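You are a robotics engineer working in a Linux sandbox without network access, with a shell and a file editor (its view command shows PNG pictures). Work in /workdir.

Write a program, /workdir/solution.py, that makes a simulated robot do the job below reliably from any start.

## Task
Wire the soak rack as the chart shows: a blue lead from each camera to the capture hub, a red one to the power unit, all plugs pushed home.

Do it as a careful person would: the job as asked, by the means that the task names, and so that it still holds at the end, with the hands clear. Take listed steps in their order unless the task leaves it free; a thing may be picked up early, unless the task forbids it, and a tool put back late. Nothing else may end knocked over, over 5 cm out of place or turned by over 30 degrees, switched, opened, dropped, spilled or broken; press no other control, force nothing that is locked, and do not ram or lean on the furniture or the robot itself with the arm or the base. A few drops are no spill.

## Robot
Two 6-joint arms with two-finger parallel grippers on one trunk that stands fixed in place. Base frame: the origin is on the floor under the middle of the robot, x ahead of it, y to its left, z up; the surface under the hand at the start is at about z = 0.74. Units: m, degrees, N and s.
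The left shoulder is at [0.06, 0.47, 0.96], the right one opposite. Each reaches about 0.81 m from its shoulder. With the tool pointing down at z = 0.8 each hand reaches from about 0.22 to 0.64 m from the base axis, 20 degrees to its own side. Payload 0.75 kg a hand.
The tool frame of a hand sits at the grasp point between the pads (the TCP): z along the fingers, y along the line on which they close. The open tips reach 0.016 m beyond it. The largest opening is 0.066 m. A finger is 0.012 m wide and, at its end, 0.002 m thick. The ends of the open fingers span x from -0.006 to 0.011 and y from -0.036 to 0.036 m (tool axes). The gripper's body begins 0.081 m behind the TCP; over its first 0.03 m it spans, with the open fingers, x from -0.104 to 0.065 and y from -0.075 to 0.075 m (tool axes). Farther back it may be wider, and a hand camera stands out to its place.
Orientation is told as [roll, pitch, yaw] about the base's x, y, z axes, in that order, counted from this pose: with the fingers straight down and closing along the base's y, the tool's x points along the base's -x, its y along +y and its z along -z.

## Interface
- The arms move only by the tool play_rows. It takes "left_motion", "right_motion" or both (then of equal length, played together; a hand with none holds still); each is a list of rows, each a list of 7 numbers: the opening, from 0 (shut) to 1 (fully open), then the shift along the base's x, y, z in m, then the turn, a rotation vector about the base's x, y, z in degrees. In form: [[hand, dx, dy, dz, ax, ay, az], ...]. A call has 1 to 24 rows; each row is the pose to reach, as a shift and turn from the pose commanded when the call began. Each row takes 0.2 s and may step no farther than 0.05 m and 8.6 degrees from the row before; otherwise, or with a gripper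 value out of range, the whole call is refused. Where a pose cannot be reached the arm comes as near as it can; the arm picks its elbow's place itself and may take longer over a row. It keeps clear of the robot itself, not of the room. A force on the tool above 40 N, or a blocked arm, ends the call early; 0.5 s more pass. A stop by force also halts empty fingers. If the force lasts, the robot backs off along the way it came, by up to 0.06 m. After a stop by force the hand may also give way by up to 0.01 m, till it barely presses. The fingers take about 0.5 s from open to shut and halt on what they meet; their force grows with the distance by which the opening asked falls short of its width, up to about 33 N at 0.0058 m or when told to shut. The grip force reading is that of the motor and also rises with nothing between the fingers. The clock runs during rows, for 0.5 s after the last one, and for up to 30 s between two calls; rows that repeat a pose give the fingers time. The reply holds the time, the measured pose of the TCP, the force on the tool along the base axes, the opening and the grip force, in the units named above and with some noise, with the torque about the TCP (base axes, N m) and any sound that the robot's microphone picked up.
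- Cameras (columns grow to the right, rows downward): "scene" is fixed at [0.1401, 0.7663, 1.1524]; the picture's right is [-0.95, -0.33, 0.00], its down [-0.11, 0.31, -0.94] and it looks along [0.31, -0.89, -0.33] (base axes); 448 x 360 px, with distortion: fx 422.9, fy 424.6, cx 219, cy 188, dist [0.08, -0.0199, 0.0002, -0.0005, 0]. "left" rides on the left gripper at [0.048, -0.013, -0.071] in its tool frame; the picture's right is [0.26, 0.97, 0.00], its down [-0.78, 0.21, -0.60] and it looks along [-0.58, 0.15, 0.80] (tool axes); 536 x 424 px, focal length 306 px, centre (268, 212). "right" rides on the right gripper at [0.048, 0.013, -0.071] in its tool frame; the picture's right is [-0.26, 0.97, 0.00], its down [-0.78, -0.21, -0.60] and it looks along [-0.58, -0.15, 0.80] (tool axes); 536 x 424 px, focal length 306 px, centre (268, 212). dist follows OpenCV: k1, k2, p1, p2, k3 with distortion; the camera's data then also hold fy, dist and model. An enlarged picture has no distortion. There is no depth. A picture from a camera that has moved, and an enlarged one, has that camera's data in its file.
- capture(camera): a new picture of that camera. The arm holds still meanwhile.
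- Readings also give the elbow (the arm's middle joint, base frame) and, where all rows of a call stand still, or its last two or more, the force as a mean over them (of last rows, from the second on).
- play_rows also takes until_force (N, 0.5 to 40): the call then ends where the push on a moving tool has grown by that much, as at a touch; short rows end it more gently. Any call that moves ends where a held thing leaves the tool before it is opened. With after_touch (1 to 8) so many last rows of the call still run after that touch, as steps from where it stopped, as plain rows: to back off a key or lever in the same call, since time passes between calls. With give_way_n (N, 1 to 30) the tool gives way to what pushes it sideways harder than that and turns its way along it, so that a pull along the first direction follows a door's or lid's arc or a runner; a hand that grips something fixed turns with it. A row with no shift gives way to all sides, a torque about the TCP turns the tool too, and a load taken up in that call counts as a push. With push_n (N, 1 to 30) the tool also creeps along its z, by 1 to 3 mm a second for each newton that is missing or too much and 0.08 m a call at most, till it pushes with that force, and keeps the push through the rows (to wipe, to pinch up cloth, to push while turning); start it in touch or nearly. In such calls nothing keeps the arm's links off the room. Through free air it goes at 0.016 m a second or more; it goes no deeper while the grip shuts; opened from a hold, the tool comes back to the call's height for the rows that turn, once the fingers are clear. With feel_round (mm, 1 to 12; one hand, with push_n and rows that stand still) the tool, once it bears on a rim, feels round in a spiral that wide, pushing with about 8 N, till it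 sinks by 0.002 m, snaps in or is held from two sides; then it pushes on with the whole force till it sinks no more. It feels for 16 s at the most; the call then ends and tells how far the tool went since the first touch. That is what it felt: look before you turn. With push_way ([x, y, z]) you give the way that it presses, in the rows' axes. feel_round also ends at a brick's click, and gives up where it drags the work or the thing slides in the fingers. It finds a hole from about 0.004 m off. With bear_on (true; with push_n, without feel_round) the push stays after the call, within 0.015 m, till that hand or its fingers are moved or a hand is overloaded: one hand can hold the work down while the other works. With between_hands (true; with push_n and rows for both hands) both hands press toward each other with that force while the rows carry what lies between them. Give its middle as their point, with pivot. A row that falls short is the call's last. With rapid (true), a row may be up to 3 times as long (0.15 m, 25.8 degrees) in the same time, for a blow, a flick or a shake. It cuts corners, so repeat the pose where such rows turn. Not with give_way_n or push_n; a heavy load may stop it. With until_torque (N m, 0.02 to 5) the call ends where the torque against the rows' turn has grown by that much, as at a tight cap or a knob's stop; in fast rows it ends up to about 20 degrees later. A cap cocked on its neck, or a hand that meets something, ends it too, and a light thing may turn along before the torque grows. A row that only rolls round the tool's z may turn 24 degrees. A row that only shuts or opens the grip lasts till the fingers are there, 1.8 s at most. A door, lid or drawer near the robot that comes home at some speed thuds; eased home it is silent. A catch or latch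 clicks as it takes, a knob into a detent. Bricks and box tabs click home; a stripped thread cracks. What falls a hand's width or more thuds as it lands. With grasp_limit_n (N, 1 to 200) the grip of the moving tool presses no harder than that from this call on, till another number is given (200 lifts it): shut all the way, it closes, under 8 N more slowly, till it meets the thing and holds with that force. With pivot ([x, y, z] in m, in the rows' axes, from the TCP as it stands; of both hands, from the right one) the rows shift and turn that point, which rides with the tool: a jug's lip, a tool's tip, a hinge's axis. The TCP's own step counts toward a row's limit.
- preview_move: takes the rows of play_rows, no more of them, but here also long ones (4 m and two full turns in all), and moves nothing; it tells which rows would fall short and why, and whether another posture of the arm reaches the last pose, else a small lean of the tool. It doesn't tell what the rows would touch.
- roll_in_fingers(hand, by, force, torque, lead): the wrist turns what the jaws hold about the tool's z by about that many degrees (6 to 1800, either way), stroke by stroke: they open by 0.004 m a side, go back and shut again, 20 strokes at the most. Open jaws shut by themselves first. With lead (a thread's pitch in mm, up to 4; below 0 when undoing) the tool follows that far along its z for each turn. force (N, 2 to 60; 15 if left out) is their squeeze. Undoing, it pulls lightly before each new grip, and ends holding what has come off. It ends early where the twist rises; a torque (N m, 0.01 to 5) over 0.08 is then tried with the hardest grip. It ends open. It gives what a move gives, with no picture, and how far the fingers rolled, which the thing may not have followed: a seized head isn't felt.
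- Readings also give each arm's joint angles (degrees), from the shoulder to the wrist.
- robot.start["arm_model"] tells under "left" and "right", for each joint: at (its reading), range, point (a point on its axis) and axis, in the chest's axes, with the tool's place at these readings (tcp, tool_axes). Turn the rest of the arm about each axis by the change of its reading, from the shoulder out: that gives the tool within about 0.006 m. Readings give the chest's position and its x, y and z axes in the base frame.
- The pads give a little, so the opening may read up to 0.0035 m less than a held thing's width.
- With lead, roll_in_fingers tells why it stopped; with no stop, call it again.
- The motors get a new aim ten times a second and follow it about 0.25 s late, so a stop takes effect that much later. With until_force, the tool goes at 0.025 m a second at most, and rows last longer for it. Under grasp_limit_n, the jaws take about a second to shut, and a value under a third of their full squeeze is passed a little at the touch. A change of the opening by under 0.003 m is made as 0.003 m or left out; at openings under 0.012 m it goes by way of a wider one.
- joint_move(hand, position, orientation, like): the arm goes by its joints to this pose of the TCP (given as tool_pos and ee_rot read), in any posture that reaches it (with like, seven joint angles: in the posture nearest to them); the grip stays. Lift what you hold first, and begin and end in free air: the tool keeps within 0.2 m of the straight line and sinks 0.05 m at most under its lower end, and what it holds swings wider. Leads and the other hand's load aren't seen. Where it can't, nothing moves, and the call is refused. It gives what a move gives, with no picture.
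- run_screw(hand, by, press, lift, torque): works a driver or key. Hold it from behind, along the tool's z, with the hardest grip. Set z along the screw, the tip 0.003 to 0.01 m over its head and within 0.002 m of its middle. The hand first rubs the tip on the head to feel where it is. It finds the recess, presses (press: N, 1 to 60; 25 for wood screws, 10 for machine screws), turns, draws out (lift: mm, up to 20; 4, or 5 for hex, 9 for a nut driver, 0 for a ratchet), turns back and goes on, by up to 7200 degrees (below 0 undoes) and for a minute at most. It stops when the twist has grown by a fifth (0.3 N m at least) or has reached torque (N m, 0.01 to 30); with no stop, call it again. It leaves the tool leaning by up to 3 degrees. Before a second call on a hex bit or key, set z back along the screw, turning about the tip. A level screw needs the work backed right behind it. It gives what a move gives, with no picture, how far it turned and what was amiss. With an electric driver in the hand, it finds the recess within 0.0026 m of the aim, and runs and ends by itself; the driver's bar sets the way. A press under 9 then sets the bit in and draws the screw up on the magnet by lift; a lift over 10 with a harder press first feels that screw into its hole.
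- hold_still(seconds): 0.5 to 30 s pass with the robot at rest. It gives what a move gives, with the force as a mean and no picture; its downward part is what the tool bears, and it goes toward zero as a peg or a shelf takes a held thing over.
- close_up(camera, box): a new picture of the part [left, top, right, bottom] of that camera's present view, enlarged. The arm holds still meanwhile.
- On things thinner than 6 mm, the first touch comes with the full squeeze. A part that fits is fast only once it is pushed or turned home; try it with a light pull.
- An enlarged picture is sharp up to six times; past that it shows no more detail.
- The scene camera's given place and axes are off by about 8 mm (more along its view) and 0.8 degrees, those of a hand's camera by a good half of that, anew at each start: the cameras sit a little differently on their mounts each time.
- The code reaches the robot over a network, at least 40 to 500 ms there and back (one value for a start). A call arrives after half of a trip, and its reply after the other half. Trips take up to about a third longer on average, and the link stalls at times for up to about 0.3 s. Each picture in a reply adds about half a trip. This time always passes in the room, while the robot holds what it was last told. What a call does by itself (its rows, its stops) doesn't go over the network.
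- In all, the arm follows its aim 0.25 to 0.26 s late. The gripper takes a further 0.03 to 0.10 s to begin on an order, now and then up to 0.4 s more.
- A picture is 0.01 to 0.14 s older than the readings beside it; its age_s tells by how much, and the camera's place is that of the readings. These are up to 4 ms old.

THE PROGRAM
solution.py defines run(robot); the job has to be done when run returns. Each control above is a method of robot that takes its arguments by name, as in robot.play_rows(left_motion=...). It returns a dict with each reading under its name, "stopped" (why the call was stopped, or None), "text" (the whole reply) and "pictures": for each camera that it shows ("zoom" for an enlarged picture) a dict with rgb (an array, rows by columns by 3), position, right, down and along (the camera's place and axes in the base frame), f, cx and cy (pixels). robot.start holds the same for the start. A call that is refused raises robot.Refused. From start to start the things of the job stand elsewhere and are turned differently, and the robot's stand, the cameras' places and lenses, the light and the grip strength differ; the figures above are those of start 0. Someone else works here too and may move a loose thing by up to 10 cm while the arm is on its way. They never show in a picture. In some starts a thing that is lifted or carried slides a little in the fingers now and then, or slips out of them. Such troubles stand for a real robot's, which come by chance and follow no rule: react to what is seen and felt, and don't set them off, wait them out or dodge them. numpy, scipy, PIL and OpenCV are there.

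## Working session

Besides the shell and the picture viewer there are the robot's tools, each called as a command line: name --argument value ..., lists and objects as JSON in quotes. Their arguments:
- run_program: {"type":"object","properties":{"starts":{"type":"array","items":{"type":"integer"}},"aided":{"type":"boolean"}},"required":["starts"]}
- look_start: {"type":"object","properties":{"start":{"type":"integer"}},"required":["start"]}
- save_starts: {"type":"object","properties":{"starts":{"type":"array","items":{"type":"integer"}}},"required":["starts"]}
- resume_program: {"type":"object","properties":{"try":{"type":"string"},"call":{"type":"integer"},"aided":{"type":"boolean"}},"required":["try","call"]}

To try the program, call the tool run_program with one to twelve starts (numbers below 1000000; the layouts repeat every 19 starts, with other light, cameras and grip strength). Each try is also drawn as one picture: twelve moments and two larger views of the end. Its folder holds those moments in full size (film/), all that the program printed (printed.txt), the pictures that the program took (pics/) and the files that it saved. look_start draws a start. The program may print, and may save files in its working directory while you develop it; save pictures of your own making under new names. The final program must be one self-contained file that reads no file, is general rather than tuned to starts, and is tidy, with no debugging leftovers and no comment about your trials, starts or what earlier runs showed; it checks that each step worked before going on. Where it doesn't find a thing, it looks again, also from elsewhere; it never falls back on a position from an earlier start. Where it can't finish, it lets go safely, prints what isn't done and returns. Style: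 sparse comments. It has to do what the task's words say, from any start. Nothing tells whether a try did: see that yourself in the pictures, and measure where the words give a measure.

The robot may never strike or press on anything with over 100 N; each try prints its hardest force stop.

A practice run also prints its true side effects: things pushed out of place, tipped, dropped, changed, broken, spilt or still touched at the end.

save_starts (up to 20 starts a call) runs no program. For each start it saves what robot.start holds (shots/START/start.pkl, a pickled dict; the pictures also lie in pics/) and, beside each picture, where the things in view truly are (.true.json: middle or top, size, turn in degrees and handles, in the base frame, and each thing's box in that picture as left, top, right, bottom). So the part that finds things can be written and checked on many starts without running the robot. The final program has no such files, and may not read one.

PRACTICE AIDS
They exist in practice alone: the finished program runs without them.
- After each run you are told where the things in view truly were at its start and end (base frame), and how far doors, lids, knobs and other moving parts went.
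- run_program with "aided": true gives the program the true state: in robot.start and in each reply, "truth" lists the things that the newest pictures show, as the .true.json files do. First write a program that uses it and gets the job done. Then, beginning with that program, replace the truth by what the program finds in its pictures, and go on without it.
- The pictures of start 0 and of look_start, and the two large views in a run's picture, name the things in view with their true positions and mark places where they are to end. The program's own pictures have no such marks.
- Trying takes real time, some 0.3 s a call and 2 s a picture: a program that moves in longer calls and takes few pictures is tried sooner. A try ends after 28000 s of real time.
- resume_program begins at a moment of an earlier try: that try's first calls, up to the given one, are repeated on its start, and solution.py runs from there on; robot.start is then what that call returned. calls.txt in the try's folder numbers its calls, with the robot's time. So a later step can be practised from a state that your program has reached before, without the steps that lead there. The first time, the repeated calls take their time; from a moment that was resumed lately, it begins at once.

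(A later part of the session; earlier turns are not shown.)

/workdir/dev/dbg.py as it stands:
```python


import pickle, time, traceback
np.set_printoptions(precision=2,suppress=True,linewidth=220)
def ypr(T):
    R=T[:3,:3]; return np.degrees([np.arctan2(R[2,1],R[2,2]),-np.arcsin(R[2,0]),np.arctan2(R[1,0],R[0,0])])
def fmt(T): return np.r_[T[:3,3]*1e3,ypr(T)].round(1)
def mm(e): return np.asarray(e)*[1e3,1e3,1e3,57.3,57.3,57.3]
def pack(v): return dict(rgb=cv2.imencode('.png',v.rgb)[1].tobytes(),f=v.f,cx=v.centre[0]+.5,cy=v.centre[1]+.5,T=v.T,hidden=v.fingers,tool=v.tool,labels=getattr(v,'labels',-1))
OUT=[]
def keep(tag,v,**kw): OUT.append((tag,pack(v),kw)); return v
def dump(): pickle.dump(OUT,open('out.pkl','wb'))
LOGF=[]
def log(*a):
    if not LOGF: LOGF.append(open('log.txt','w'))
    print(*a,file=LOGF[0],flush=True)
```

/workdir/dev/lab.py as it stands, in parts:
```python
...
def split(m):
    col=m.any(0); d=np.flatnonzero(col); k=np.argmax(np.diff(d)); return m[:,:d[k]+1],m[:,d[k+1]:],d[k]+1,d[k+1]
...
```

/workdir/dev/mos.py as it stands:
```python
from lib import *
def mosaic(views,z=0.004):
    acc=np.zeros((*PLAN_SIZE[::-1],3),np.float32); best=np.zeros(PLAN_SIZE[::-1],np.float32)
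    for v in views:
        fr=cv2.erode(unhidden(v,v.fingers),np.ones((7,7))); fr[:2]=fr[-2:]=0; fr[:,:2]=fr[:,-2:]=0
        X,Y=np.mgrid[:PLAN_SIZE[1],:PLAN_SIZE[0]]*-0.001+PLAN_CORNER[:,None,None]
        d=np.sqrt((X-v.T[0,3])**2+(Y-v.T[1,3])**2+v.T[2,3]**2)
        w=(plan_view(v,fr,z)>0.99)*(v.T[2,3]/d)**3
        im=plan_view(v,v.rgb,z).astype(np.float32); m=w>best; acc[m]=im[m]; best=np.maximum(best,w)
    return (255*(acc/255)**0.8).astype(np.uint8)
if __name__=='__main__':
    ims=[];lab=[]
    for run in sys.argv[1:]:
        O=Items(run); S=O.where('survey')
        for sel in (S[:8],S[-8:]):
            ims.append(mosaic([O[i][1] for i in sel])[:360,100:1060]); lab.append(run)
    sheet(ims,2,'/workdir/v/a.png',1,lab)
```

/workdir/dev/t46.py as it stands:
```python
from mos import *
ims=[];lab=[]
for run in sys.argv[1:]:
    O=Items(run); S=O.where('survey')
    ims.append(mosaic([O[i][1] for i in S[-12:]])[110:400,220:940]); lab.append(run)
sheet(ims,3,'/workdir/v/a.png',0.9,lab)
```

View /workdir/v/a.png

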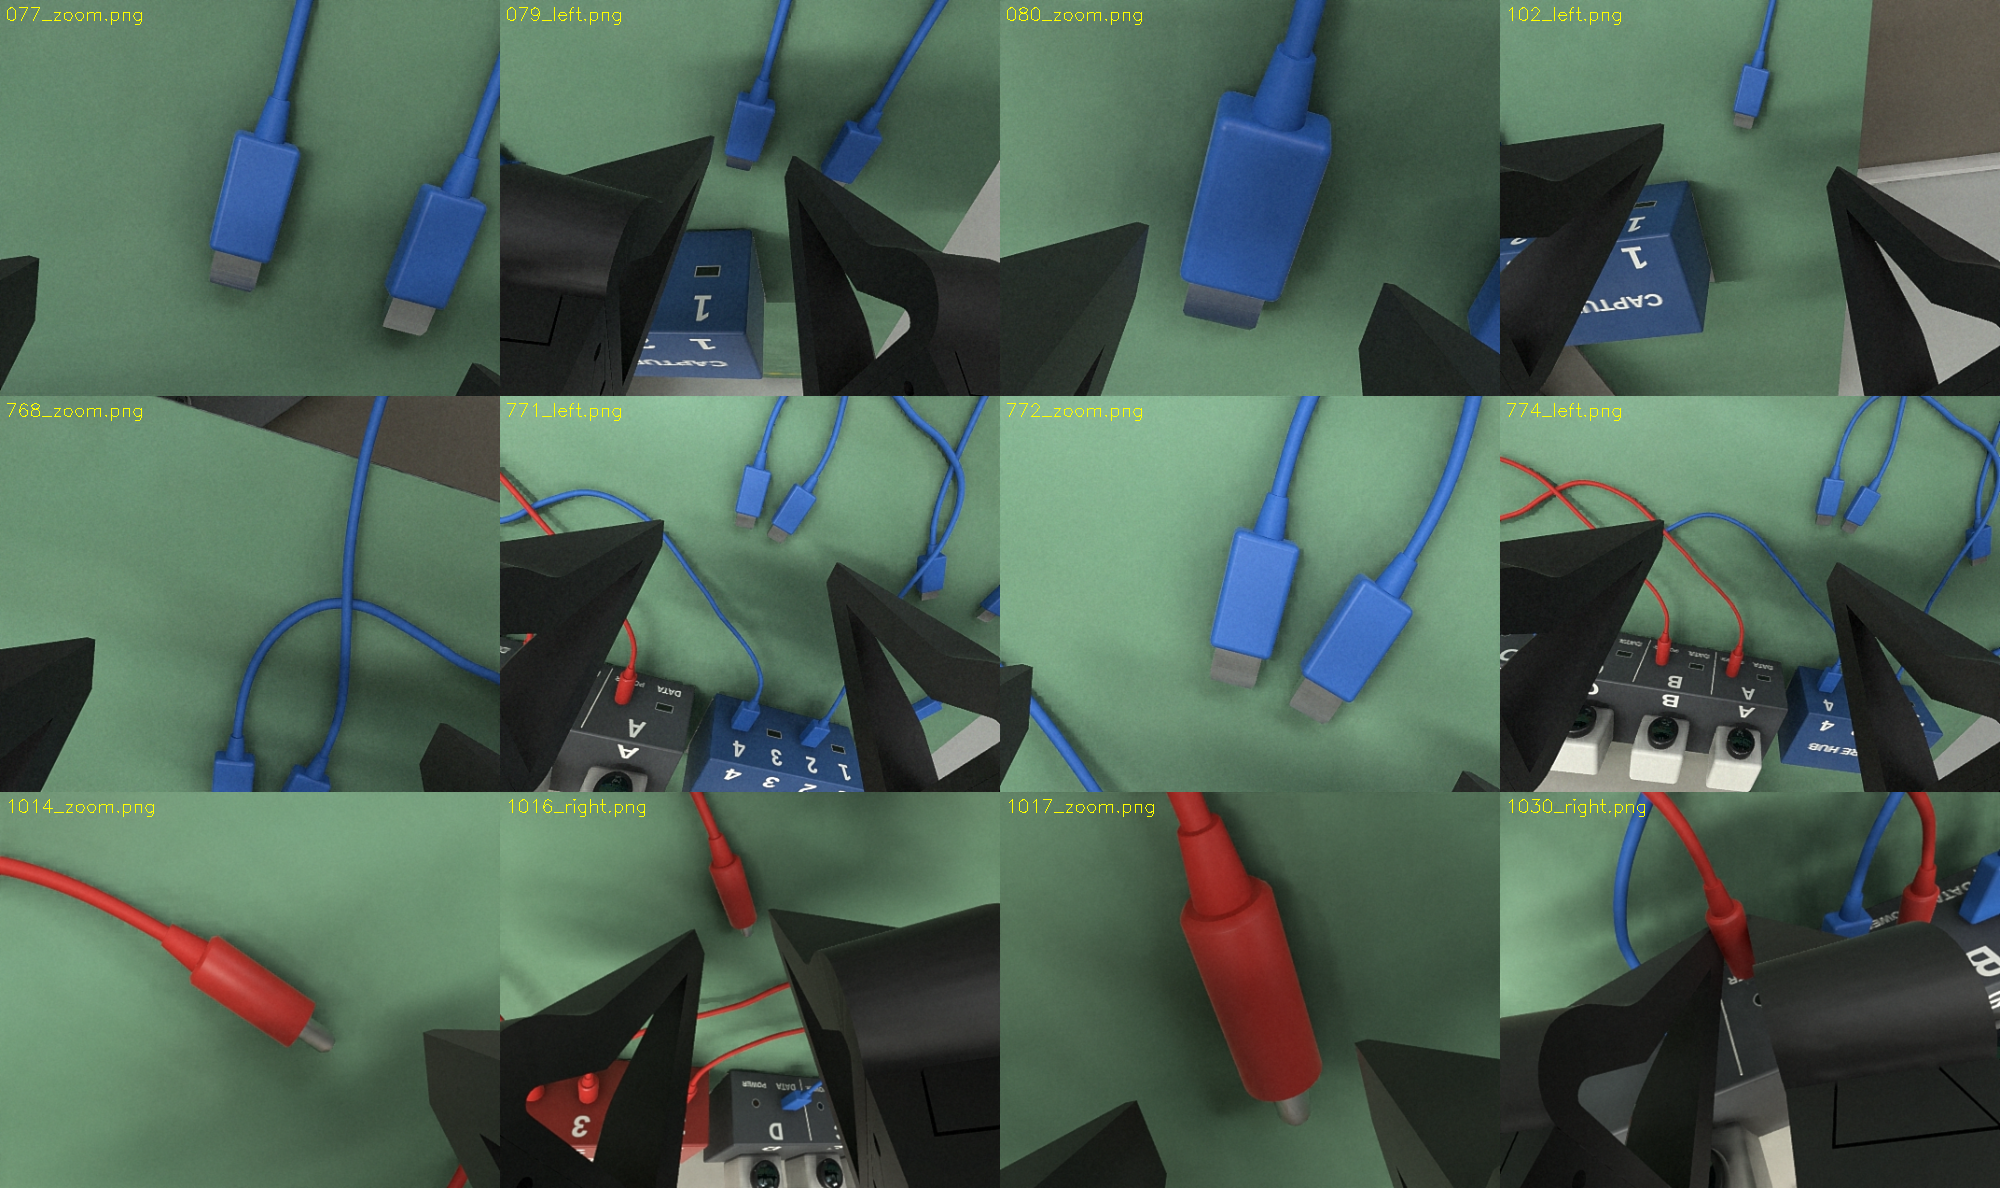

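```bash
cd /workdir; cat mk.sh; ./mk.sh dev/dbg.py; grep -c '#D' solution.py
```

```text
#!/bin/sh
cd /workdir; cat src/p*.py "$@" > solution.py; python3 -c "import ast;ast.parse(open('solution.py').read())"
40
```

run_program --starts '[344,345,346,347,348,349,350,359,360,361,378,397]'

```text
start 344: the program ran to its end; ended at 1615 s after 1082 calls; force stops 3, the hardest at 40 N; side effects: none; picture: runs/060_start344/film.png
truly, at the start (base frame, m): data lead middle [0.354, 0.384, 0.742]; data plug middle [0.456, 0.44, 0.745], turned -73.0 degrees; data plug middle [0.47, 0.394, 0.745], turned -73.0 degrees; data lead middle [0.277, 0.203, 0.742]; data plug middle [0.389, 0.235, 0.745], turned -85.0 degrees; data plug middle [0.392, 0.19, 0.746], turned -87.0 degrees; data lead middle [0.364, 0.226, 0.743]; data plug middle [0.474, 0.252, 0.745], turned -83.0 degrees; data plug middle [0.48, 0.204, 0.745], turned -83.0 degrees; data lead middle [0.35, 0.159, 0.743]; data plug middle [0.467, 0.154, 0.745], turned -105.0 degrees; data plug middle [0.455, 0.107, 0.745], turned -105.0 degrees; power lead middle [0.349, 0.067, 0.742]; power plug middle [0.465, 0.056, 0.746], turned -108.0 degrees; power plug middle [0.451, 0.01, 0.746], turned -108.0 degrees; power lead middle [0.363, -0.023, 0.742]
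truly, at the end (base frame, m): data lead middle [0.408, 0.259, 0.756]; data plug middle [0.519, 0.313, 0.772], turned -90.0 degrees; data plug middle [0.519, 0.212, 0.772], turned -90.0 degrees; data lead middle [0.433, 0.21, 0.756]; data plug middle [0.519, 0.347, 0.772], turned -90.0 degrees; data plug middle [0.519, 0.072, 0.772], turned -90.0 degrees; data lead middle [0.424, 0.264, 0.756]; data plug middle [0.519, 0.381, 0.772], turned -90.0 degrees; data plug middle [0.519, 0.142, 0.772], turned -90.0 degrees; data lead middle [0.435, 0.143, 0.756]; data plug middle [0.519, 0.279, 0.772], turned -90.0 degrees; data plug middle [0.519, 0.002, 0.772], turned -90.0 degrees; power lead middle [0.434, 0.039, 0.754]; power plug middle [0.519, 0.178, 0.772], turned -90.0 degrees; power plug middle [0.519, -0.099, 0.772], turned -90.0 degrees; power lead middle [0.434, -0.032, 0.755]
All the plugs are home.

start 345: the program ran to its end; ended at 1838 s after 1183 calls; force stops 0; side effects: none; picture: runs/060_start345/film.png
truly, at the start (base frame, m): data lead middle [0.383, 0.301, 0.742]; data plug middle [0.495, 0.335, 0.745], turned -85.0 degrees; data plug middle [0.499, 0.287, 0.745], turned -85.0 degrees; data lead middle [0.374, 0.225, 0.742]; data plug middle [0.49, 0.229, 0.745], turned -100.0 degrees; data plug middle [0.482, 0.182, 0.745], turned -100.0 degrees; data lead middle [0.297, 0.104, 0.743]; data plug middle [0.418, 0.087, 0.745], turned -110.0 degrees; data plug middle [0.39, 0.043, 0.745], turned -106.0 degrees; data lead middle [0.364, 0.049, 0.742]; data plug middle [0.48, 0.039, 0.745], turned -107.0 degrees; data plug middle [0.466, -0.007, 0.745], turned -107.0 degrees; power lead middle [0.357, -0.121, 0.743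]; power plug middle [0.459, -0.064, 0.746], turned -71.0 degrees; power plug middle [0.472, -0.108, 0.746], turned -79.0 degrees; power lead middle [0.336, -0.178, 0.743]
truly, at the end (base frame, m): data lead middle [0.408, 0.11, 0.756]; data plug middle [0.519, 0.163, 0.772], turned -90.0 degrees; data plug middle [0.519, 0.062, 0.772], turned -90.0 degrees; data lead middle [0.425, 0.116, 0.756]; data plug middle [0.519, 0.231, 0.772], turned -90.0 degrees; data plug middle [0.519, -0.008, 0.772], turned -90.0 degrees; data lead middle [0.436, 0.063, 0.755]; data plug middle [0.519, 0.197, 0.772], turned -90.0 degrees; data plug middle [0.519, -0.078, 0.772], turned -90.0 degrees; data lead middle [0.436, -0.01, 0.752]; data plug middle [0.519, 0.129, 0.772], turned -90.0 degrees; data plug middle [0.519, -0.148, 0.772], turned -90.0 degrees; power lead middle [0.44, -0.106, 0.756]; power plug middle [0.519, 0.028, 0.772], turned -90.0 degrees; power plug middle [0.519, -0.248, 0.772], turned -91.0 degrees; power lead middle [0.442, -0.182, 0.756]
All the plugs are home.

start 346: the program ran to its end; ended at 1979 s after 1215 calls; force stops 1, the hardest at 40 N; side effects: none; picture: runs/060_start346/film.png
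truly, at the start (base frame, m): data lead middle [0.365, 0.395, 0.744]; data plug middle [0.477, 0.441, 0.745], turned -81.0 degrees; data plug middle [0.477, 0.392, 0.745], turned -77.0 degrees; data lead middle [0.354, 0.372, 0.743]; data plug middle [0.467, 0.347, 0.745], turned -112.0 degrees; data plug middle [0.448, 0.304, 0.745], turned -114.0 degrees; data lead middle [0.308, 0.222, 0.743]; data plug middle [0.424, 0.242, 0.745], turned -91.0 degrees; data plug middle [0.42, 0.196, 0.745], turned -93.0 degrees; data lead middle [0.329, 0.162, 0.743]; data plug middle [0.444, 0.152, 0.745], turned -105.0 degrees; data plug middle [0.432, 0.106, 0.745], turned -108.0 degrees; power lead middle [0.371, 0.03, 0.742]; power plug middle [0.482, 0.065, 0.746], turned -85.0 degrees; power plug middle [0.487, 0.017, 0.746], turned -85.0 degrees; power lead middle [0.302, -0.019, 0.745]
truly, at the end (base frame, m): data lead middle [0.409, 0.262, 0.756]; data plug middle [0.519, 0.313, 0.772], turned -90.0 degrees; data plug middle [0.519, 0.212, 0.772], turned -90.0 degrees; data lead middle [0.424, 0.262, 0.757]; data plug middle [0.519, 0.381, 0.772], turned -90.0 degrees; data lead middle [0.433, 0.209, 0.756]; data plug middle [0.519, 0.347, 0.772], turned -90.0 degrees; data plug middle [0.519, 0.072, 0.772], turned -90.0 degrees; data lead middle [0.436, 0.143, 0.756]; data plug middle [0.519, 0.279, 0.772], turned -90.0 degrees; power lead middle [0.434, 0.042, 0.755]; power plug middle [0.519, 0.178, 0.772], turned -89.0 degrees; power lead middle [0.441, -0.031, 0.76]; power plug middle [0.519, 0.108, 0.772], turned -90.0 degrees; power plug middle [0.519, -0.167, 0.772], turned 89.0 degrees; power lead middle [0.424, -0.078, 0.756]
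All the plugs are home.

start 347: the program ran to its end; ended at 1989 s after 1108 calls; force stops 0; side effects: none; picture: runs/060_start347/film.png
truly, at the start (base frame, m): data lead middle [0.269, 0.266, 0.742]; data plug middle [0.385, 0.251, 0.745], turned -109.0 degrees; data plug middle [0.369, 0.206, 0.745], turned -109.0 degrees; data lead middle [0.372, 0.105, 0.743]; data plug middle [0.477, 0.154, 0.745], turned -75.0 degrees; data plug middle [0.489, 0.108, 0.745], turned -76.0 degrees; data lead middle [0.367, 0.044, 0.742]; data plug middle [0.481, 0.064, 0.745], turned -88.0 degrees; data plug middle [0.48, 0.017, 0.745], turned -94.0 degrees; data lead middle [0.352, -0.082, 0.742]; data plug middle [0.463, -0.045, 0.745], turned -84.0 degrees; data plug middle [0.468, -0.093, 0.745], turned -84.0 degrees; power lead middle [0.341, -0.189, 0.742]; power plug middle [0.449, -0.141, 0.746], turned -74.0 degrees; power plug middle [0.453, -0.186, 0.746], turned -91.0 degrees; power lead middle [0.301, -0.247, 0.743]
truly, at the end (base frame, m): data lead middle [0.408, 0.059, 0.756]; data plug middle [0.519, 0.113, 0.772], turned -90.0 degrees; data plug middle [0.519, 0.012, 0.772], turned -90.0 degrees; data lead middle [0.425, 0.064, 0.755]; data plug middle [0.519, 0.181, 0.772], turned -90.0 degrees; data plug middle [0.519, -0.058, 0.772], turned -90.0 degrees; data lead middle [0.434, 0.007, 0.754]; data plug middle [0.519, 0.147, 0.772], turned -90.0 degrees; data plug middle [0.519, -0.128, 0.772], turned -90.0 degrees; data lead middle [0.436, -0.06, 0.754]; data plug middle [0.519, 0.079, 0.772], turned -90.0 degrees; data plug middle [0.519, -0.198, 0.772], turned -90.0 degrees; power lead middle [0.434, -0.158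, 0.756]; power plug middle [0.519, -0.022, 0.772], turned -90.0 degrees; power plug middle [0.519, -0.299, 0.772], turned -90.0 degrees; power lead middle [0.433, -0.229, 0.756]
All the plugs are home.

start 348: the program ran to its end; ended at 1751 s after 1178 calls; force stops 2, the hardest at 40 N; side effects: none; picture: runs/060_start348/film.png
truly, at the start (base frame, m): data lead middle [0.388, 0.276, 0.744]; data plug middle [0.493, 0.328, 0.745], turned -74.0 degrees; data plug middle [0.504, 0.281, 0.745], turned -76.0 degrees; data lead middle [0.359, 0.248, 0.742]; data plug middle [0.47, 0.212, 0.745], turned -117.0 degrees; data plug middle [0.445, 0.171, 0.745], turned -115.0 degrees; data lead middle [0.297, 0.057, 0.743]; data plug middle [0.4, 0.113, 0.745], turned -73.0 degrees; data plug middle [0.412, 0.066, 0.745], turned -71.0 degrees; data lead middle [0.367, 0.025, 0.744]; data plug middle [0.484, 0.047, 0.745], turned -91.0 degrees; data plug middle [0.478, 0.0, 0.745], turned -96.0 degrees; power lead middle [0.36, -0.046, 0.745]; power plug middle [0.473, -0.067, 0.746], turned -112.0 degrees; power plug middle [0.457, -0.112, 0.746], turned -113.0 degrees; power lead middle [0.273, -0.163, 0.742]
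truly, at the end (base frame, m): data lead middle [0.408, 0.109, 0.756]; data plug middle [0.519, 0.163, 0.772], turned -90.0 degrees; data plug middle [0.519, 0.062, 0.772], turned -90.0 degrees; data lead middle [0.426, 0.115, 0.757]; data plug middle [0.519, 0.231, 0.772], turned -90.0 degrees; data plug middle [0.519, -0.008, 0.773], turned -89.0 degrees; data lead middle [0.437, 0.06, 0.753]; data plug middle [0.519, 0.197, 0.772], turned -90.0 degrees; data plug middle [0.519, -0.078, 0.772], turned -90.0 degrees; data lead middle [0.455, -0.018, 0.757]; data plug middle [0.519, 0.129, 0.772], turned -90.0 degrees; data plug middle [0.519, -0.148, 0.772], turned -90.0 degrees; power lead middle [0.468, -0.091, 0.764]; power plug middle [0.519, 0.028, 0.772], turned -88.0 degrees; power plug middle [0.519, -0.249, 0.772], turned -92.0 degrees; power lead middle [0.433, -0.179, 0.755]
All the plugs are home.

start 349: the program ran to its end; ended at 1903 s after 1122 calls; force stops 2, the hardest at 40 N; side effects: none; picture: runs/060_start349/film.png
truly, at the start (base frame, m): data lead middle [0.297, 0.265, 0.743]; data plug middle [0.379, 0.349, 0.745], turned -56.0 degrees; data plug middle [0.405, 0.307, 0.745], turned -55.0 degrees; data lead middle [0.368, 0.238, 0.743]; data plug middle [0.484, 0.247, 0.745], turned -99.0 degrees; data plug middle [0.477, 0.199, 0.745], turned -99.0 degrees; data lead middle [0.357, 0.139, 0.742]; data plug middle [0.473, 0.149, 0.745], turned -97.0 degrees; data plug middle [0.467, 0.101, 0.745], turned -97.0 degrees; data lead middle [0.323, 0.034, 0.742]; data plug middle [0.438, 0.055, 0.745], turned -92.0 degrees; data plug middle [0.436, 0.007, 0.745], turned -92.0 degrees; power lead middle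 [0.349, -0.091, 0.742]; power plug middle [0.449, -0.031, 0.746], turned -71.0 degrees; power plug middle [0.464, -0.076, 0.746], turned -76.0 degrees; power lead middle [0.324, -0.134, 0.743]
truly, at the end (base frame, m): data lead middle [0.408, 0.159, 0.756]; data plug middle [0.519, 0.213, 0.772], turned -90.0 degrees; data plug middle [0.519, 0.112, 0.772], turned -90.0 degrees; data lead middle [0.424, 0.161, 0.755]; data plug middle [0.519, 0.281, 0.772], turned -90.0 degrees; data plug middle [0.519, 0.042, 0.772], turned -90.0 degrees; data lead middle [0.436, 0.112, 0.756]; data plug middle [0.519, 0.247, 0.772], turned -90.0 degrees; data plug middle [0.519, -0.028, 0.772], turned -90.0 degrees; data lead middle [0.435, 0.04, 0.754]; data plug middle [0.519, 0.179, 0.772], turned -90.0 degrees; power lead middle [0.435, -0.059, 0.754]; power plug middle [0.519, 0.078, 0.772], turned -90.0 degrees; power lead middle [0.433, -0.129, 0.755]; power plug middle [0.519, 0.008, 0.772], turned -90.0 degrees; power plug middle [0.519, -0.267, 0.772], turned -91.0 degrees
All the plugs are home.

start 350: the program ran to its end; ended at 1722 s after 1126 calls; force stops 0; side effects: none; picture: runs/060_start350/film.png
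truly, at the start (base frame, m): data lead middle [0.338, 0.394, 0.742]; data plug middle [0.453, 0.372, 0.745], turned -113.0 degrees; data plug middle [0.434, 0.328, 0.745], turned -113.0 degrees; data lead middle [0.36, 0.221, 0.742]; data plug middle [0.469, 0.261, 0.745], turned -82.0 degrees; data plug middle [0.476, 0.213, 0.745], turned -82.0 degrees; data lead middle [0.355, 0.148, 0.742]; data plug middle [0.47, 0.167, 0.745], turned -93.0 degrees; data plug middle [0.468, 0.119, 0.745], turned -93.0 degrees; data lead middle [0.321, 0.075, 0.742]; data plug middle [0.437, 0.08, 0.745], turned -99.0 degrees; data plug middle [0.429, 0.033, 0.745], turned -99.0 degrees; power lead middle [0.353, -0.101, 0.742]; power plug middle [0.451, -0.038, 0.746], turned -73.0 degrees; power plug middle [0.468, -0.082, 0.746], turned -70.0 degrees; power lead middle [0.342, -0.121, 0.745]
truly, at the end (base frame, m): data lead middle [0.408, 0.159, 0.756]; data plug middle [0.519, 0.213, 0.772], turned -90.0 degrees; data plug middle [0.519, 0.112, 0.772], turned -90.0 degrees; data lead middle [0.424, 0.163, 0.755]; data plug middle [0.519, 0.281, 0.772], turned -90.0 degrees; data plug middle [0.519, 0.042, 0.772], turned -90.0 degrees; data lead middle [0.436, 0.113, 0.756]; data plug middle [0.519, 0.247, 0.772], turned -90.0 degrees; data plug middle [0.519, -0.028, 0.772], turned -90.0 degrees; data lead middle [0.435, 0.041, 0.754]; data plug middle [0.519, 0.179, 0.772], turned -90.0 degrees; data plug middle [0.519, -0.098, 0.772], turned -90.0 degrees; power lead middle [0.435, -0.06, 0.753]; power plug middle [0.519, 0.078, 0.772], turned -90.0 degrees; power plug middle [0.519, -0.199, 0.772], turned -90.0 degrees; power lead middle [0.435, -0.126, 0.754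]
All the plugs are home.

start 359: the program ran to its end; ended at 1950 s after 1245 calls; force stops 0; side effects: none; picture: runs/060_start359/film.png
truly, at the start (base frame, m): data lead middle [0.362, 0.377, 0.742]; data plug middle [0.477, 0.357, 0.745], turned -112.0 degrees; data plug middle [0.459, 0.313, 0.745], turned -112.0 degrees; data lead middle [0.273, 0.139, 0.742]; data plug middle [0.38, 0.184, 0.745], turned -79.0 degrees; data plug middle [0.389, 0.137, 0.745], turned -79.0 degrees; data lead middle [0.368, 0.164, 0.743]; data plug middle [0.483, 0.179, 0.745], turned -98.0 degrees; data plug middle [0.476, 0.132, 0.745], turned -98.0 degrees; data lead middle [0.31, 0.041, 0.742]; data plug middle [0.425, 0.064, 0.745], turned -91.0 degrees; data plug middle [0.424, 0.016, 0.745], turned -91.0 degrees; power lead middle [0.333, -0.024, 0.742]; power plug middle [0.45, -0.026, 0.746], turned -103.0 degrees; power plug middle [0.439, -0.073, 0.746], turned -103.0 degrees; power lead middle [0.333, -0.13, 0.742]
truly, at the end (base frame, m): data lead middle [0.408, 0.16, 0.756]; data plug middle [0.519, 0.213, 0.772], turned -90.0 degrees; data plug middle [0.519, 0.112, 0.772], turned -90.0 degrees; data lead middle [0.434, 0.114, 0.754]; data plug middle [0.519, 0.247, 0.771], turned -90.0 degrees; data plug middle [0.519, -0.028, 0.772], turned -90.0 degrees; data lead middle [0.424, 0.161, 0.755]; data plug middle [0.519, 0.281, 0.772], turned -90.0 degrees; data plug middle [0.519, 0.042, 0.772], turned -90.0 degrees; data lead middle [0.435, 0.04, 0.754]; data plug middle [0.519, 0.179, 0.772], turned -90.0 degrees; data plug middle [0.519, -0.098, 0.772], turned -90.0 degrees; power lead middle [0.44, -0.06, 0.759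]; power plug middle [0.519, 0.078, 0.772], turned 90.0 degrees; power plug middle [0.519, -0.199, 0.772], turned -88.0 degrees; power lead middle [0.434, -0.128, 0.756]
All the plugs are home.

start 360: the program ran to its end; ended at 2008 s after 1159 calls; force stops 2, the hardest at 40 N; side effects: none; picture: runs/060_start360/film.png
truly, at the start (base frame, m): data lead middle [0.303, 0.304, 0.742]; data plug middle [0.417, 0.282, 0.745], turned -113.0 degrees; data plug middle [0.398, 0.237, 0.745], turned -113.0 degrees; data lead middle [0.275, 0.188, 0.742]; data plug middle [0.391, 0.183, 0.745], turned -104.0 degrees; data plug middle [0.379, 0.137, 0.745], turned -104.0 degrees; data lead middle [0.367, 0.11, 0.742]; data plug middle [0.482, 0.138, 0.745], turned -117.0 degrees; data plug middle [0.46, 0.095, 0.745], turned -117.0 degrees; data lead middle [0.365, 0.029, 0.742]; data plug middle [0.482, 0.053, 0.745], turned -86.0 degrees; data plug middle [0.476, 0.006, 0.745], turned -89.0 degrees; power lead middle [0.36, -0.046, 0.742]; power plug middle [0.461, -0.102, 0.746], turned -110.0 degrees; power lead middle [0.325, -0.213, 0.742]; power plug middle [0.437, -0.178, 0.746], turned -83.0 degrees
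truly, at the end (base frame, m): data lead middle [0.408, 0.109, 0.756]; data plug middle [0.519, 0.163, 0.772], turned -90.0 degrees; data plug middle [0.519, 0.062, 0.772], turned -90.0 degrees; data lead middle [0.426, 0.115, 0.756]; data plug middle [0.519, 0.231, 0.772], turned -90.0 degrees; data plug middle [0.519, -0.008, 0.772], turned -90.0 degrees; data lead middle [0.443, 0.047, 0.755]; data plug middle [0.519, 0.197, 0.772], turned -90.0 degrees; data plug middle [0.519, -0.078, 0.772], turned -90.0 degrees; data lead middle [0.435, -0.012, 0.754]; data plug middle [0.519, 0.129, 0.772], turned -90.0 degrees; data plug middle [0.519, -0.148, 0.772], turned -90.0 degrees; power lead middle [0.435, -0.11, 0.754]; power plug middle [0.519, 0.028, 0.772], turned -90.0 degrees; power plug middle [0.519, -0.249, 0.771], turned -90.0 degrees; power lead middle [0.433, -0.178, 0.755]
All the plugs are home.

start 361: the program ran to its end; ended at 1996 s after 1120 calls; force stops 2, the hardest at 40 N; side effects: none; picture: runs/060_start361/film.png
truly, at the start (base frame, m): data lead middle [0.278, 0.262, 0.742]; data plug middle [0.391, 0.294, 0.745], turned -85.0 degrees; data plug middle [0.393, 0.246, 0.745], turned -86.0 degrees; data lead middle [0.304, 0.198, 0.743]; data plug middle [0.42, 0.201, 0.745], turned -100.0 degrees; data plug middle [0.412, 0.154, 0.745], turned -101.0 degrees; data lead middle [0.298, 0.092, 0.742]; data plug middle [0.414, 0.105, 0.745], turned -96.0 degrees; data plug middle [0.409, 0.057, 0.745], turned -96.0 degrees; data lead middle [0.352, -0.014, 0.742]; data plug middle [0.464, 0.018, 0.745], turned -86.0 degrees; data plug middle [0.467, -0.03, 0.745], turned -86.0 degrees; power lead middle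 [0.311, -0.1, 0.742]; power plug middle [0.426, -0.081, 0.746], turned -92.0 degrees; power plug middle [0.424, -0.129, 0.746], turned -92.0 degrees; power lead middle [0.289, -0.199, 0.742]
truly, at the end (base frame, m): data lead middle [0.408, 0.109, 0.756]; data plug middle [0.519, 0.163, 0.772], turned -90.0 degrees; data plug middle [0.519, 0.062, 0.772], turned -90.0 degrees; data lead middle [0.426, 0.115, 0.756]; data plug middle [0.519, 0.231, 0.772], turned -90.0 degrees; data plug middle [0.519, -0.008, 0.772], turned -90.0 degrees; data lead middle [0.435, 0.061, 0.755]; data plug middle [0.519, 0.197, 0.772], turned -90.0 degrees; data plug middle [0.519, -0.078, 0.772], turned -90.0 degrees; data lead middle [0.435, -0.008, 0.753]; data plug middle [0.519, 0.129, 0.772], turned -90.0 degrees; data plug middle [0.519, -0.148, 0.772], turned -90.0 degrees; power lead middle [0.436, -0.109, 0.753]; power plug middle [0.519, 0.028, 0.772], turned -90.0 degrees; power plug middle [0.519, -0.249, 0.772], turned -90.0 degrees; power lead middle [0.433, -0.179, 0.755]
All the plugs are home.

start 378: the program ran to its end; ended at 1943 s after 1212 calls; force stops 1, the hardest at 40 N; side effects: none; picture: runs/060_start378/film.png
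truly, at the start (base frame, m): data lead middle [0.362, 0.377, 0.742]; data plug middle [0.477, 0.357, 0.745], turned -112.0 degrees; data plug middle [0.459, 0.313, 0.745], turned -112.0 degrees; data lead middle [0.273, 0.139, 0.742]; data plug middle [0.38, 0.184, 0.745], turned -79.0 degrees; data plug middle [0.389, 0.137, 0.745], turned -79.0 degrees; data lead middle [0.368, 0.164, 0.743]; data plug middle [0.483, 0.179, 0.745], turned -98.0 degrees; data plug middle [0.476, 0.132, 0.745], turned -98.0 degrees; data lead middle [0.31, 0.041, 0.742]; data plug middle [0.425, 0.064, 0.745], turned -91.0 degrees; data plug middle [0.424, 0.016, 0.745], turned -91.0 degrees; power lead middle [0.333, -0.024, 0.742]; power plug middle [0.45, -0.026, 0.746], turned -103.0 degrees; power plug middle [0.439, -0.073, 0.746], turned -103.0 degrees; power lead middle [0.333, -0.13, 0.742]
truly, at the end (base frame, m): data lead middle [0.408, 0.16, 0.756]; data plug middle [0.519, 0.213, 0.772], turned -90.0 degrees; data plug middle [0.519, 0.112, 0.772], turned -90.0 degrees; data lead middle [0.435, 0.112, 0.756]; data plug middle [0.519, 0.247, 0.772], turned -90.0 degrees; data plug middle [0.519, -0.028, 0.772], turned -90.0 degrees; data lead middle [0.423, 0.161, 0.755]; data plug middle [0.519, 0.281, 0.772], turned -90.0 degrees; data plug middle [0.519, 0.042, 0.772], turned -90.0 degrees; data lead middle [0.435, 0.04, 0.754]; data plug middle [0.519, 0.179, 0.772], turned -90.0 degrees; data plug middle [0.519, -0.098, 0.772], turned -90.0 degrees; power lead middle [0.434, -0.06, 0.754]; power plug middle [0.519, 0.078, 0.772], turned -89.0 degrees; power plug middle [0.519, -0.199, 0.772], turned -90.0 degrees; power lead middle [0.433, -0.128, 0.756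]
All the plugs are home.

start 397: the program ran to its end; ended at 1873 s after 1135 calls; force stops 0; side effects: none; picture: runs/060_start397/film.png
truly, at the start (base frame, m): data lead middle [0.362, 0.377, 0.742]; data plug middle [0.477, 0.357, 0.745], turned -112.0 degrees; data plug middle [0.459, 0.313, 0.745], turned -112.0 degrees; data lead middle [0.273, 0.139, 0.742]; data plug middle [0.38, 0.184, 0.745], turned -79.0 degrees; data plug middle [0.389, 0.137, 0.745], turned -79.0 degrees; data lead middle [0.368, 0.164, 0.743]; data plug middle [0.483, 0.179, 0.745], turned -98.0 degrees; data plug middle [0.476, 0.132, 0.745], turned -98.0 degrees; data lead middle [0.31, 0.041, 0.742]; data plug middle [0.425, 0.064, 0.745], turned -91.0 degrees; data plug middle [0.424, 0.016, 0.745], turned -91.0 degrees; power lead middle [0.333, -0.024, 0.742]; power plug middle [0.45, -0.026, 0.746], turned -103.0 degrees; power plug middle [0.439, -0.073, 0.746], turned -103.0 degrees; power lead middle [0.333, -0.13, 0.742]
truly, at the end (base frame, m): data lead middle [0.408, 0.16, 0.756]; data plug middle [0.519, 0.213, 0.772], turned -90.0 degrees; data plug middle [0.519, 0.112, 0.772], turned -90.0 degrees; data lead middle [0.435, 0.112, 0.756]; data plug middle [0.519, 0.247, 0.772], turned -90.0 degrees; data plug middle [0.519, -0.028, 0.772], turned -90.0 degrees; data lead middle [0.423, 0.161, 0.755]; data plug middle [0.519, 0.281, 0.772], turned -90.0 degrees; data plug middle [0.519, 0.042, 0.772], turned -90.0 degrees; data lead middle [0.435, 0.04, 0.754]; data plug middle [0.519, 0.179, 0.772], turned -90.0 degrees; power lead middle [0.434, -0.059, 0.755]; power plug middle [0.519, 0.078, 0.772], turned -90.0 degrees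; power plug middle [0.519, -0.199, 0.772], turned -91.0 degrees; power lead middle [0.433, -0.129, 0.756]; power plug middle [0.519, 0.008, 0.772], turned -91.0 degrees
All the plugs are home.
```

```bash
cd /workdir; ls runs | tail -30 | tr '\n' ' '; echo; ls runs/060_start344; md5sum solution.py solution_058.py runs/058_start332/solution.py runs/060_start344/solution.py runs/057_start809240/solution.py; cat runs/060_start348/printed.txt | head; cat dev/dbg.py
```

```text
057_start475253 057_start585204 057_start65716 057_start678213 057_start715805 057_start809240 058_start332 058_start333 058_start334 058_start335 058_start336 058_start337 058_start338 058_start339 058_start340 058_start341 058_start342 058_start343 060_start344 060_start345 060_start346 060_start347 060_start348 060_start349 060_start350 060_start359 060_start360 060_start361 060_start378 060_start397 
calls.txt
film
film.png
log.txt
out.pkl
pics
printed.txt
solution.py
08af850709e6d18849bc160274ecc762  solution.py
ec1f18e440900087db3c3a7a9a44f930  solution_058.py
ec1f18e440900087db3c3a7a9a44f930  runs/058_start332/solution.py
08af850709e6d18849bc160274ecc762  runs/060_start344/solution.py
08af850709e6d18849bc160274ecc762  runs/057_start809240/solution.py
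All the plugs are home.


import pickle, time, traceback
np.set_printoptions(precision=2,suppress=True,linewidth=220)
def ypr(T):
    R=T[:3,:3]; return np.degrees([np.arctan2(R[2,1],R[2,2]),-np.arcsin(R[2,0]),np.arctan2(R[1,0],R[0,0])])
def fmt(T): return np.r_[T[:3,3]*1e3,ypr(T)].round(1)
def mm(e): return np.asarray(e)*[1e3,1e3,1e3,57.3,57.3,57.3]
def pack(v): return dict(rgb=cv2.imencode('.png',v.rgb)[1].tobytes(),f=v.f,cx=v.centre[0]+.5,cy=v.centre[1]+.5,T=v.T,hidden=v.fingers,tool=v.tool,labels=getattr(v,'labels',-1))
OUT=[]
def keep(tag,v,**kw): OUT.append((tag,pack(v),kw)); return v
def dump(): pickle.dump(OUT,open('out.pkl','wb'))
LOGF=[]
def log(*a):
    if not LOGF: LOGF.append(open('log.txt','w'))
    print(*a,file=LOGF[0],flush=True)
```

```bash
cd /workdir/runs; for r in 060_*; do echo "== $r"; grep -nE "FAILED|STOP|AMBIG|pop|thud|== uncover|relay" $r/log.txt | cut -c1-210; done; cd ../dev; OMP_NUM_THREADS=1 python3 t46.py $(cd ../runs; ls -d 060_*)
```

```text
== 060_start344
206:  relay right -20 0 0 False [-186. -105.    6.    0.   -0.    0.]
251:      STOP stopped in row 4 (left hand): the force on the tool passed its limit at 40 N (the readings are from after the stop); the commanded pose is now the measured one [ -26.6  -89.8   46.4 -179.9   25. 
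267:      STOP stopped in row 2 (left hand): the force on the tool passed its limit at 40 N (the readings are from after the stop); the commanded pose is now the measured one [ -17.2  -88.5   47.1 -179.8   23.9
273:== uncover blue plug for camera C [-171.5  106.     4.3   -2.2    1.    28.4] [-170.    34.6    5.     0.    -0.     0. ] t 944.4 pic 114
347:      STOP stopped in row 4 (right hand): the force on the tool passed its limit at 40 N (the readings are from after the stop); the commanded pose is now the measured one [-18.2 -57.1  43.8 153.6  23.3 168
== 060_start345
162:== uncover blue plug for camera C [-169.3  135.1    4.4    1.    -0.1   -2.5] [-170.    17.6    5.     0.    -0.     0. ] t 670.2 pic 84
211:      STOP stopped in row 5 (right hand): the arm was blocked; the commanded pose is now the measured one [-32.   83.5  40.4 152.7  26.1 167.7] [-3.2, -2.5, 1.0]
394:  relay left -20 0 0 False [-171.   75.    5.    0.   -0.    0.]
403:  relay left -20 0 0 False [-186.   45.    5.    0.   -0.    0.]
== 060_start346
179:  relay right -20 0 0 False [-126.  -75.    6.    0.   -0.    0.]
233:  relay left -20 0 0 False [-171.  -75.    6.    0.   -0.    0.]
286:== uncover blue plug for camera C [-171.1  109.8    4.3   -2.1    1.1   28.1] [-170.    42.3    5.     0.    -0.     0. ] t 1121.7 pic 127
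409:      STOP stopped in row 4 (left hand): the force on the tool passed its limit at 40 N (the readings are from after the stop); the commanded pose is now the measured one [ -15.2  -17.3   46.  -179.4   17.9
415:== uncover blue plug for camera A [-169.8  307.7    4.3    1.3    1.     0.1] [-150.  237.    5.    0.   -0.    0.] t 1444.8 pic 162
== 060_start347
160:  relay left -20 0 0 False [-156.  105.    5.    0.   -0.    0.]
216:  relay right -20 0 0 False [-186.   90.    5.    0.   -0.    0.]
270:  relay left -20 0 0 False [-186.  135.    5.    0.   -0.    0.]
== 060_start348
218:      STOP stopped in row 4 (right hand): the arm was blocked; the commanded pose is now the measured one [-18.5 -19.1  44.5 179.4  37.4 178.4] [6.2, 10.6, -0.3]
341:  relay left -20 0 0 False [-186.   75.    5.    0.   -0.    0.]
350:  relay left -20 0 0 False [-156.   45.    5.    0.   -0.    0.]
388:      STOP stopped in row 5 (right hand): the force on the tool passed its limit at 40 N (the readings are from after the stop); the commanded pose is now the measured one [-15.3  51.3  44.5 179.7  25.4 179
462:      STOP stopped in row 2 (left hand): the force on the tool passed its limit at 40 N (the readings are from after the stop); the commanded pose is now the measured one [ -15.9  122.9   46.1 -180.    19.7
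== 060_start349
218:      STOP stopped in row 4 (left hand): the force on the tool passed its limit at 40 N (the readings are from after the stop); the commanded pose is now the measured one [ -14.1   87.    43.4 -180.    14.1
273:  relay left -20 0 0 False [-187.3   50.9    5.     0.    -0.    25. ]
350:== uncover blue plug for camera A [-169.5  310.8    4.4    1.8    0.6    9.4] [-150.   234.8    5.     0.    -0.     0. ] t 1291.7 pic 141
413:      STOP stopped in row 5 (left hand): the force on the tool passed its limit at 40 N (the readings are from after the stop); the commanded pose is now the measured one [-12.8  50.6  45.9 179.7  15.7 179.
== 060_start350
138:  relay right -20 0 0 False [-171.   15.    6.    0.   -0.    0.]
215:  relay left -20 0 0 False [-171.   15.    5.    0.   -0.    0.]
271:  relay left -20 0 0 False [-187.3   50.9    5.     0.    -0.    25. ]
== 060_start359
245:== uncover blue plug for camera B [-168.5  221.3    4.5    1.7    0.8   18.1] [-150.  150.    5.    0.   -0.    0.] t 943.6 pic 112
279:  relay left -20 0 0 False [-172.3   65.9    5.     0.    -0.    25. ]
== 060_start360
231:  relay left -20 0 0 False [-171.   75.    5.    0.   -0.    0.]
335:  relay left -20 0 0 False [-172.3   95.9    5.     0.    -0.    25. ]
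407:      STOP stopped in row 4 (right hand): the force on the tool passed its limit at 40 N (the readings are from after the stop); the commanded pose is now the measured one [-15.7  15.5  44.8 167.4  15.4 176
484:      STOP stopped in row 5 (left hand): the force on the tool passed its limit at 40 N (the readings are from after the stop); the commanded pose is now the measured one [ -16.2  121.1   45.7 -179.8   18.2
== 060_start361
210:  relay left -20 0 0 False [-186.   75.    5.    0.   -0.    0.]
235:      STOP stopped in row 4 (right hand): the force on the tool passed its limit at 40 N (the readings are from after the stop); the commanded pose is now the measured one [-15.7 -18.1  45.4 180.   15.1 180
317:  relay left -20 0 0 False [-172.3   80.9    5.     0.    -0.    25. ]
456:      STOP stopped in row 4 (left hand): the force on the tool passed its limit at 40 N (the readings are from after the stop); the commanded pose is now the measured one [ -15.6  121.9   46.3 -179.7   18.3
== 060_start378
245:== uncover blue plug for camera B [-169.2  223.2    4.5    1.8    0.5   14.6] [-170.   149.2    5.     0.    -0.     0. ] t 1005.3 pic 125
277:== uncover blue plug for camera B [-167.1  146.3    4.6    0.6    0.5  -10.6] [-170.    81.6    5.     0.    -0.     0. ] t 1087.6 pic 136
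288:  relay left -20 0 0 False [-171.   30.    5.    0.   -0.    0.]
297:  relay left -10 0 0 False [-186.    0.    5.    0.   -0.    0.]
322:      STOP stopped in row 5 (right hand): the force on the tool passed its limit at 40 N (the readings are from after the stop); the commanded pose is now the measured one [ -15.2  -18.8   43.9  179.4   25.
== 060_start397
243:== uncover blue plug for camera B [-170.6  225.     4.5    1.6    0.8   15.9] [-170.   149.8    5.     0.    -0.     0. ] t 957.5 pic 110
275:== uncover blue plug for camera B [-167.5  149.7    4.5    0.9    0.6   -9.6] [-170.    88.1    5.     0.    -0.     0. ] t 1050.7 pic 121
286:  relay left -20 0 0 False [-187.3   50.9    5.     0.    -0.    25. ]
```

View /workdir/v/a.png

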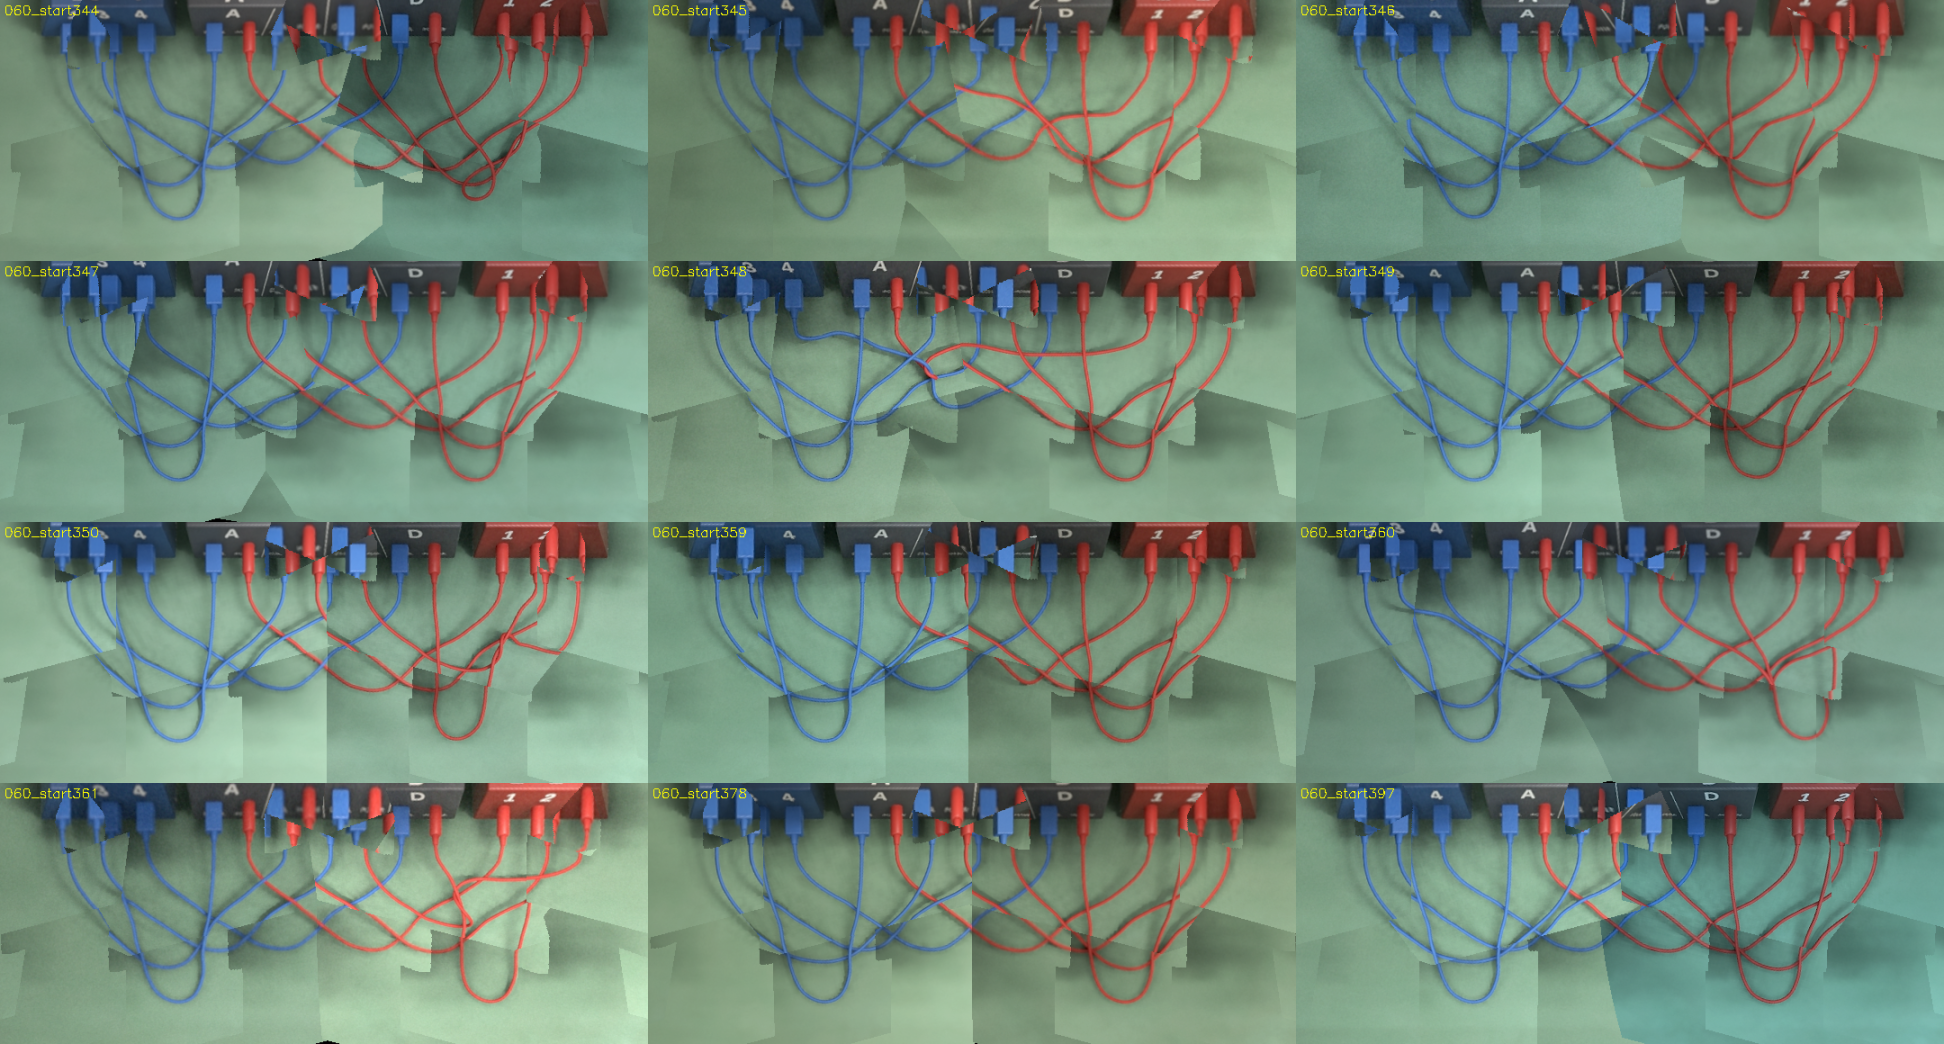

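```bash
cd /workdir/dev; python3 - <<'E'
import glob,os,cv2,numpy as np
rows=[]
for run in ('060_start344','060_start350','060_start360','060_start361'):
    F=sorted(glob.glob(f'/workdir/runs/{run}/pics/*_right.png'),key=lambda f:int(os.path.basename(f).split('_')[0]))[-6:]
    ims=[cv2.resize(cv2.imread(F[k])[y:y+240,x:x+400],None,fx=1.65,fy=1.65,interpolation=cv2.INTER_CUBIC) for k,x,y in ((3,130,80),(4,30,90),(5,40,0))]
    cv2.putText(ims[0],run,(5,20),0,0.6,(0,255,255),1)
    rows.append(np.hstack(ims))
cv2.imwrite('/workdir/v/a.png',np.vstack(rows))
E
```

```text
(no output)
```

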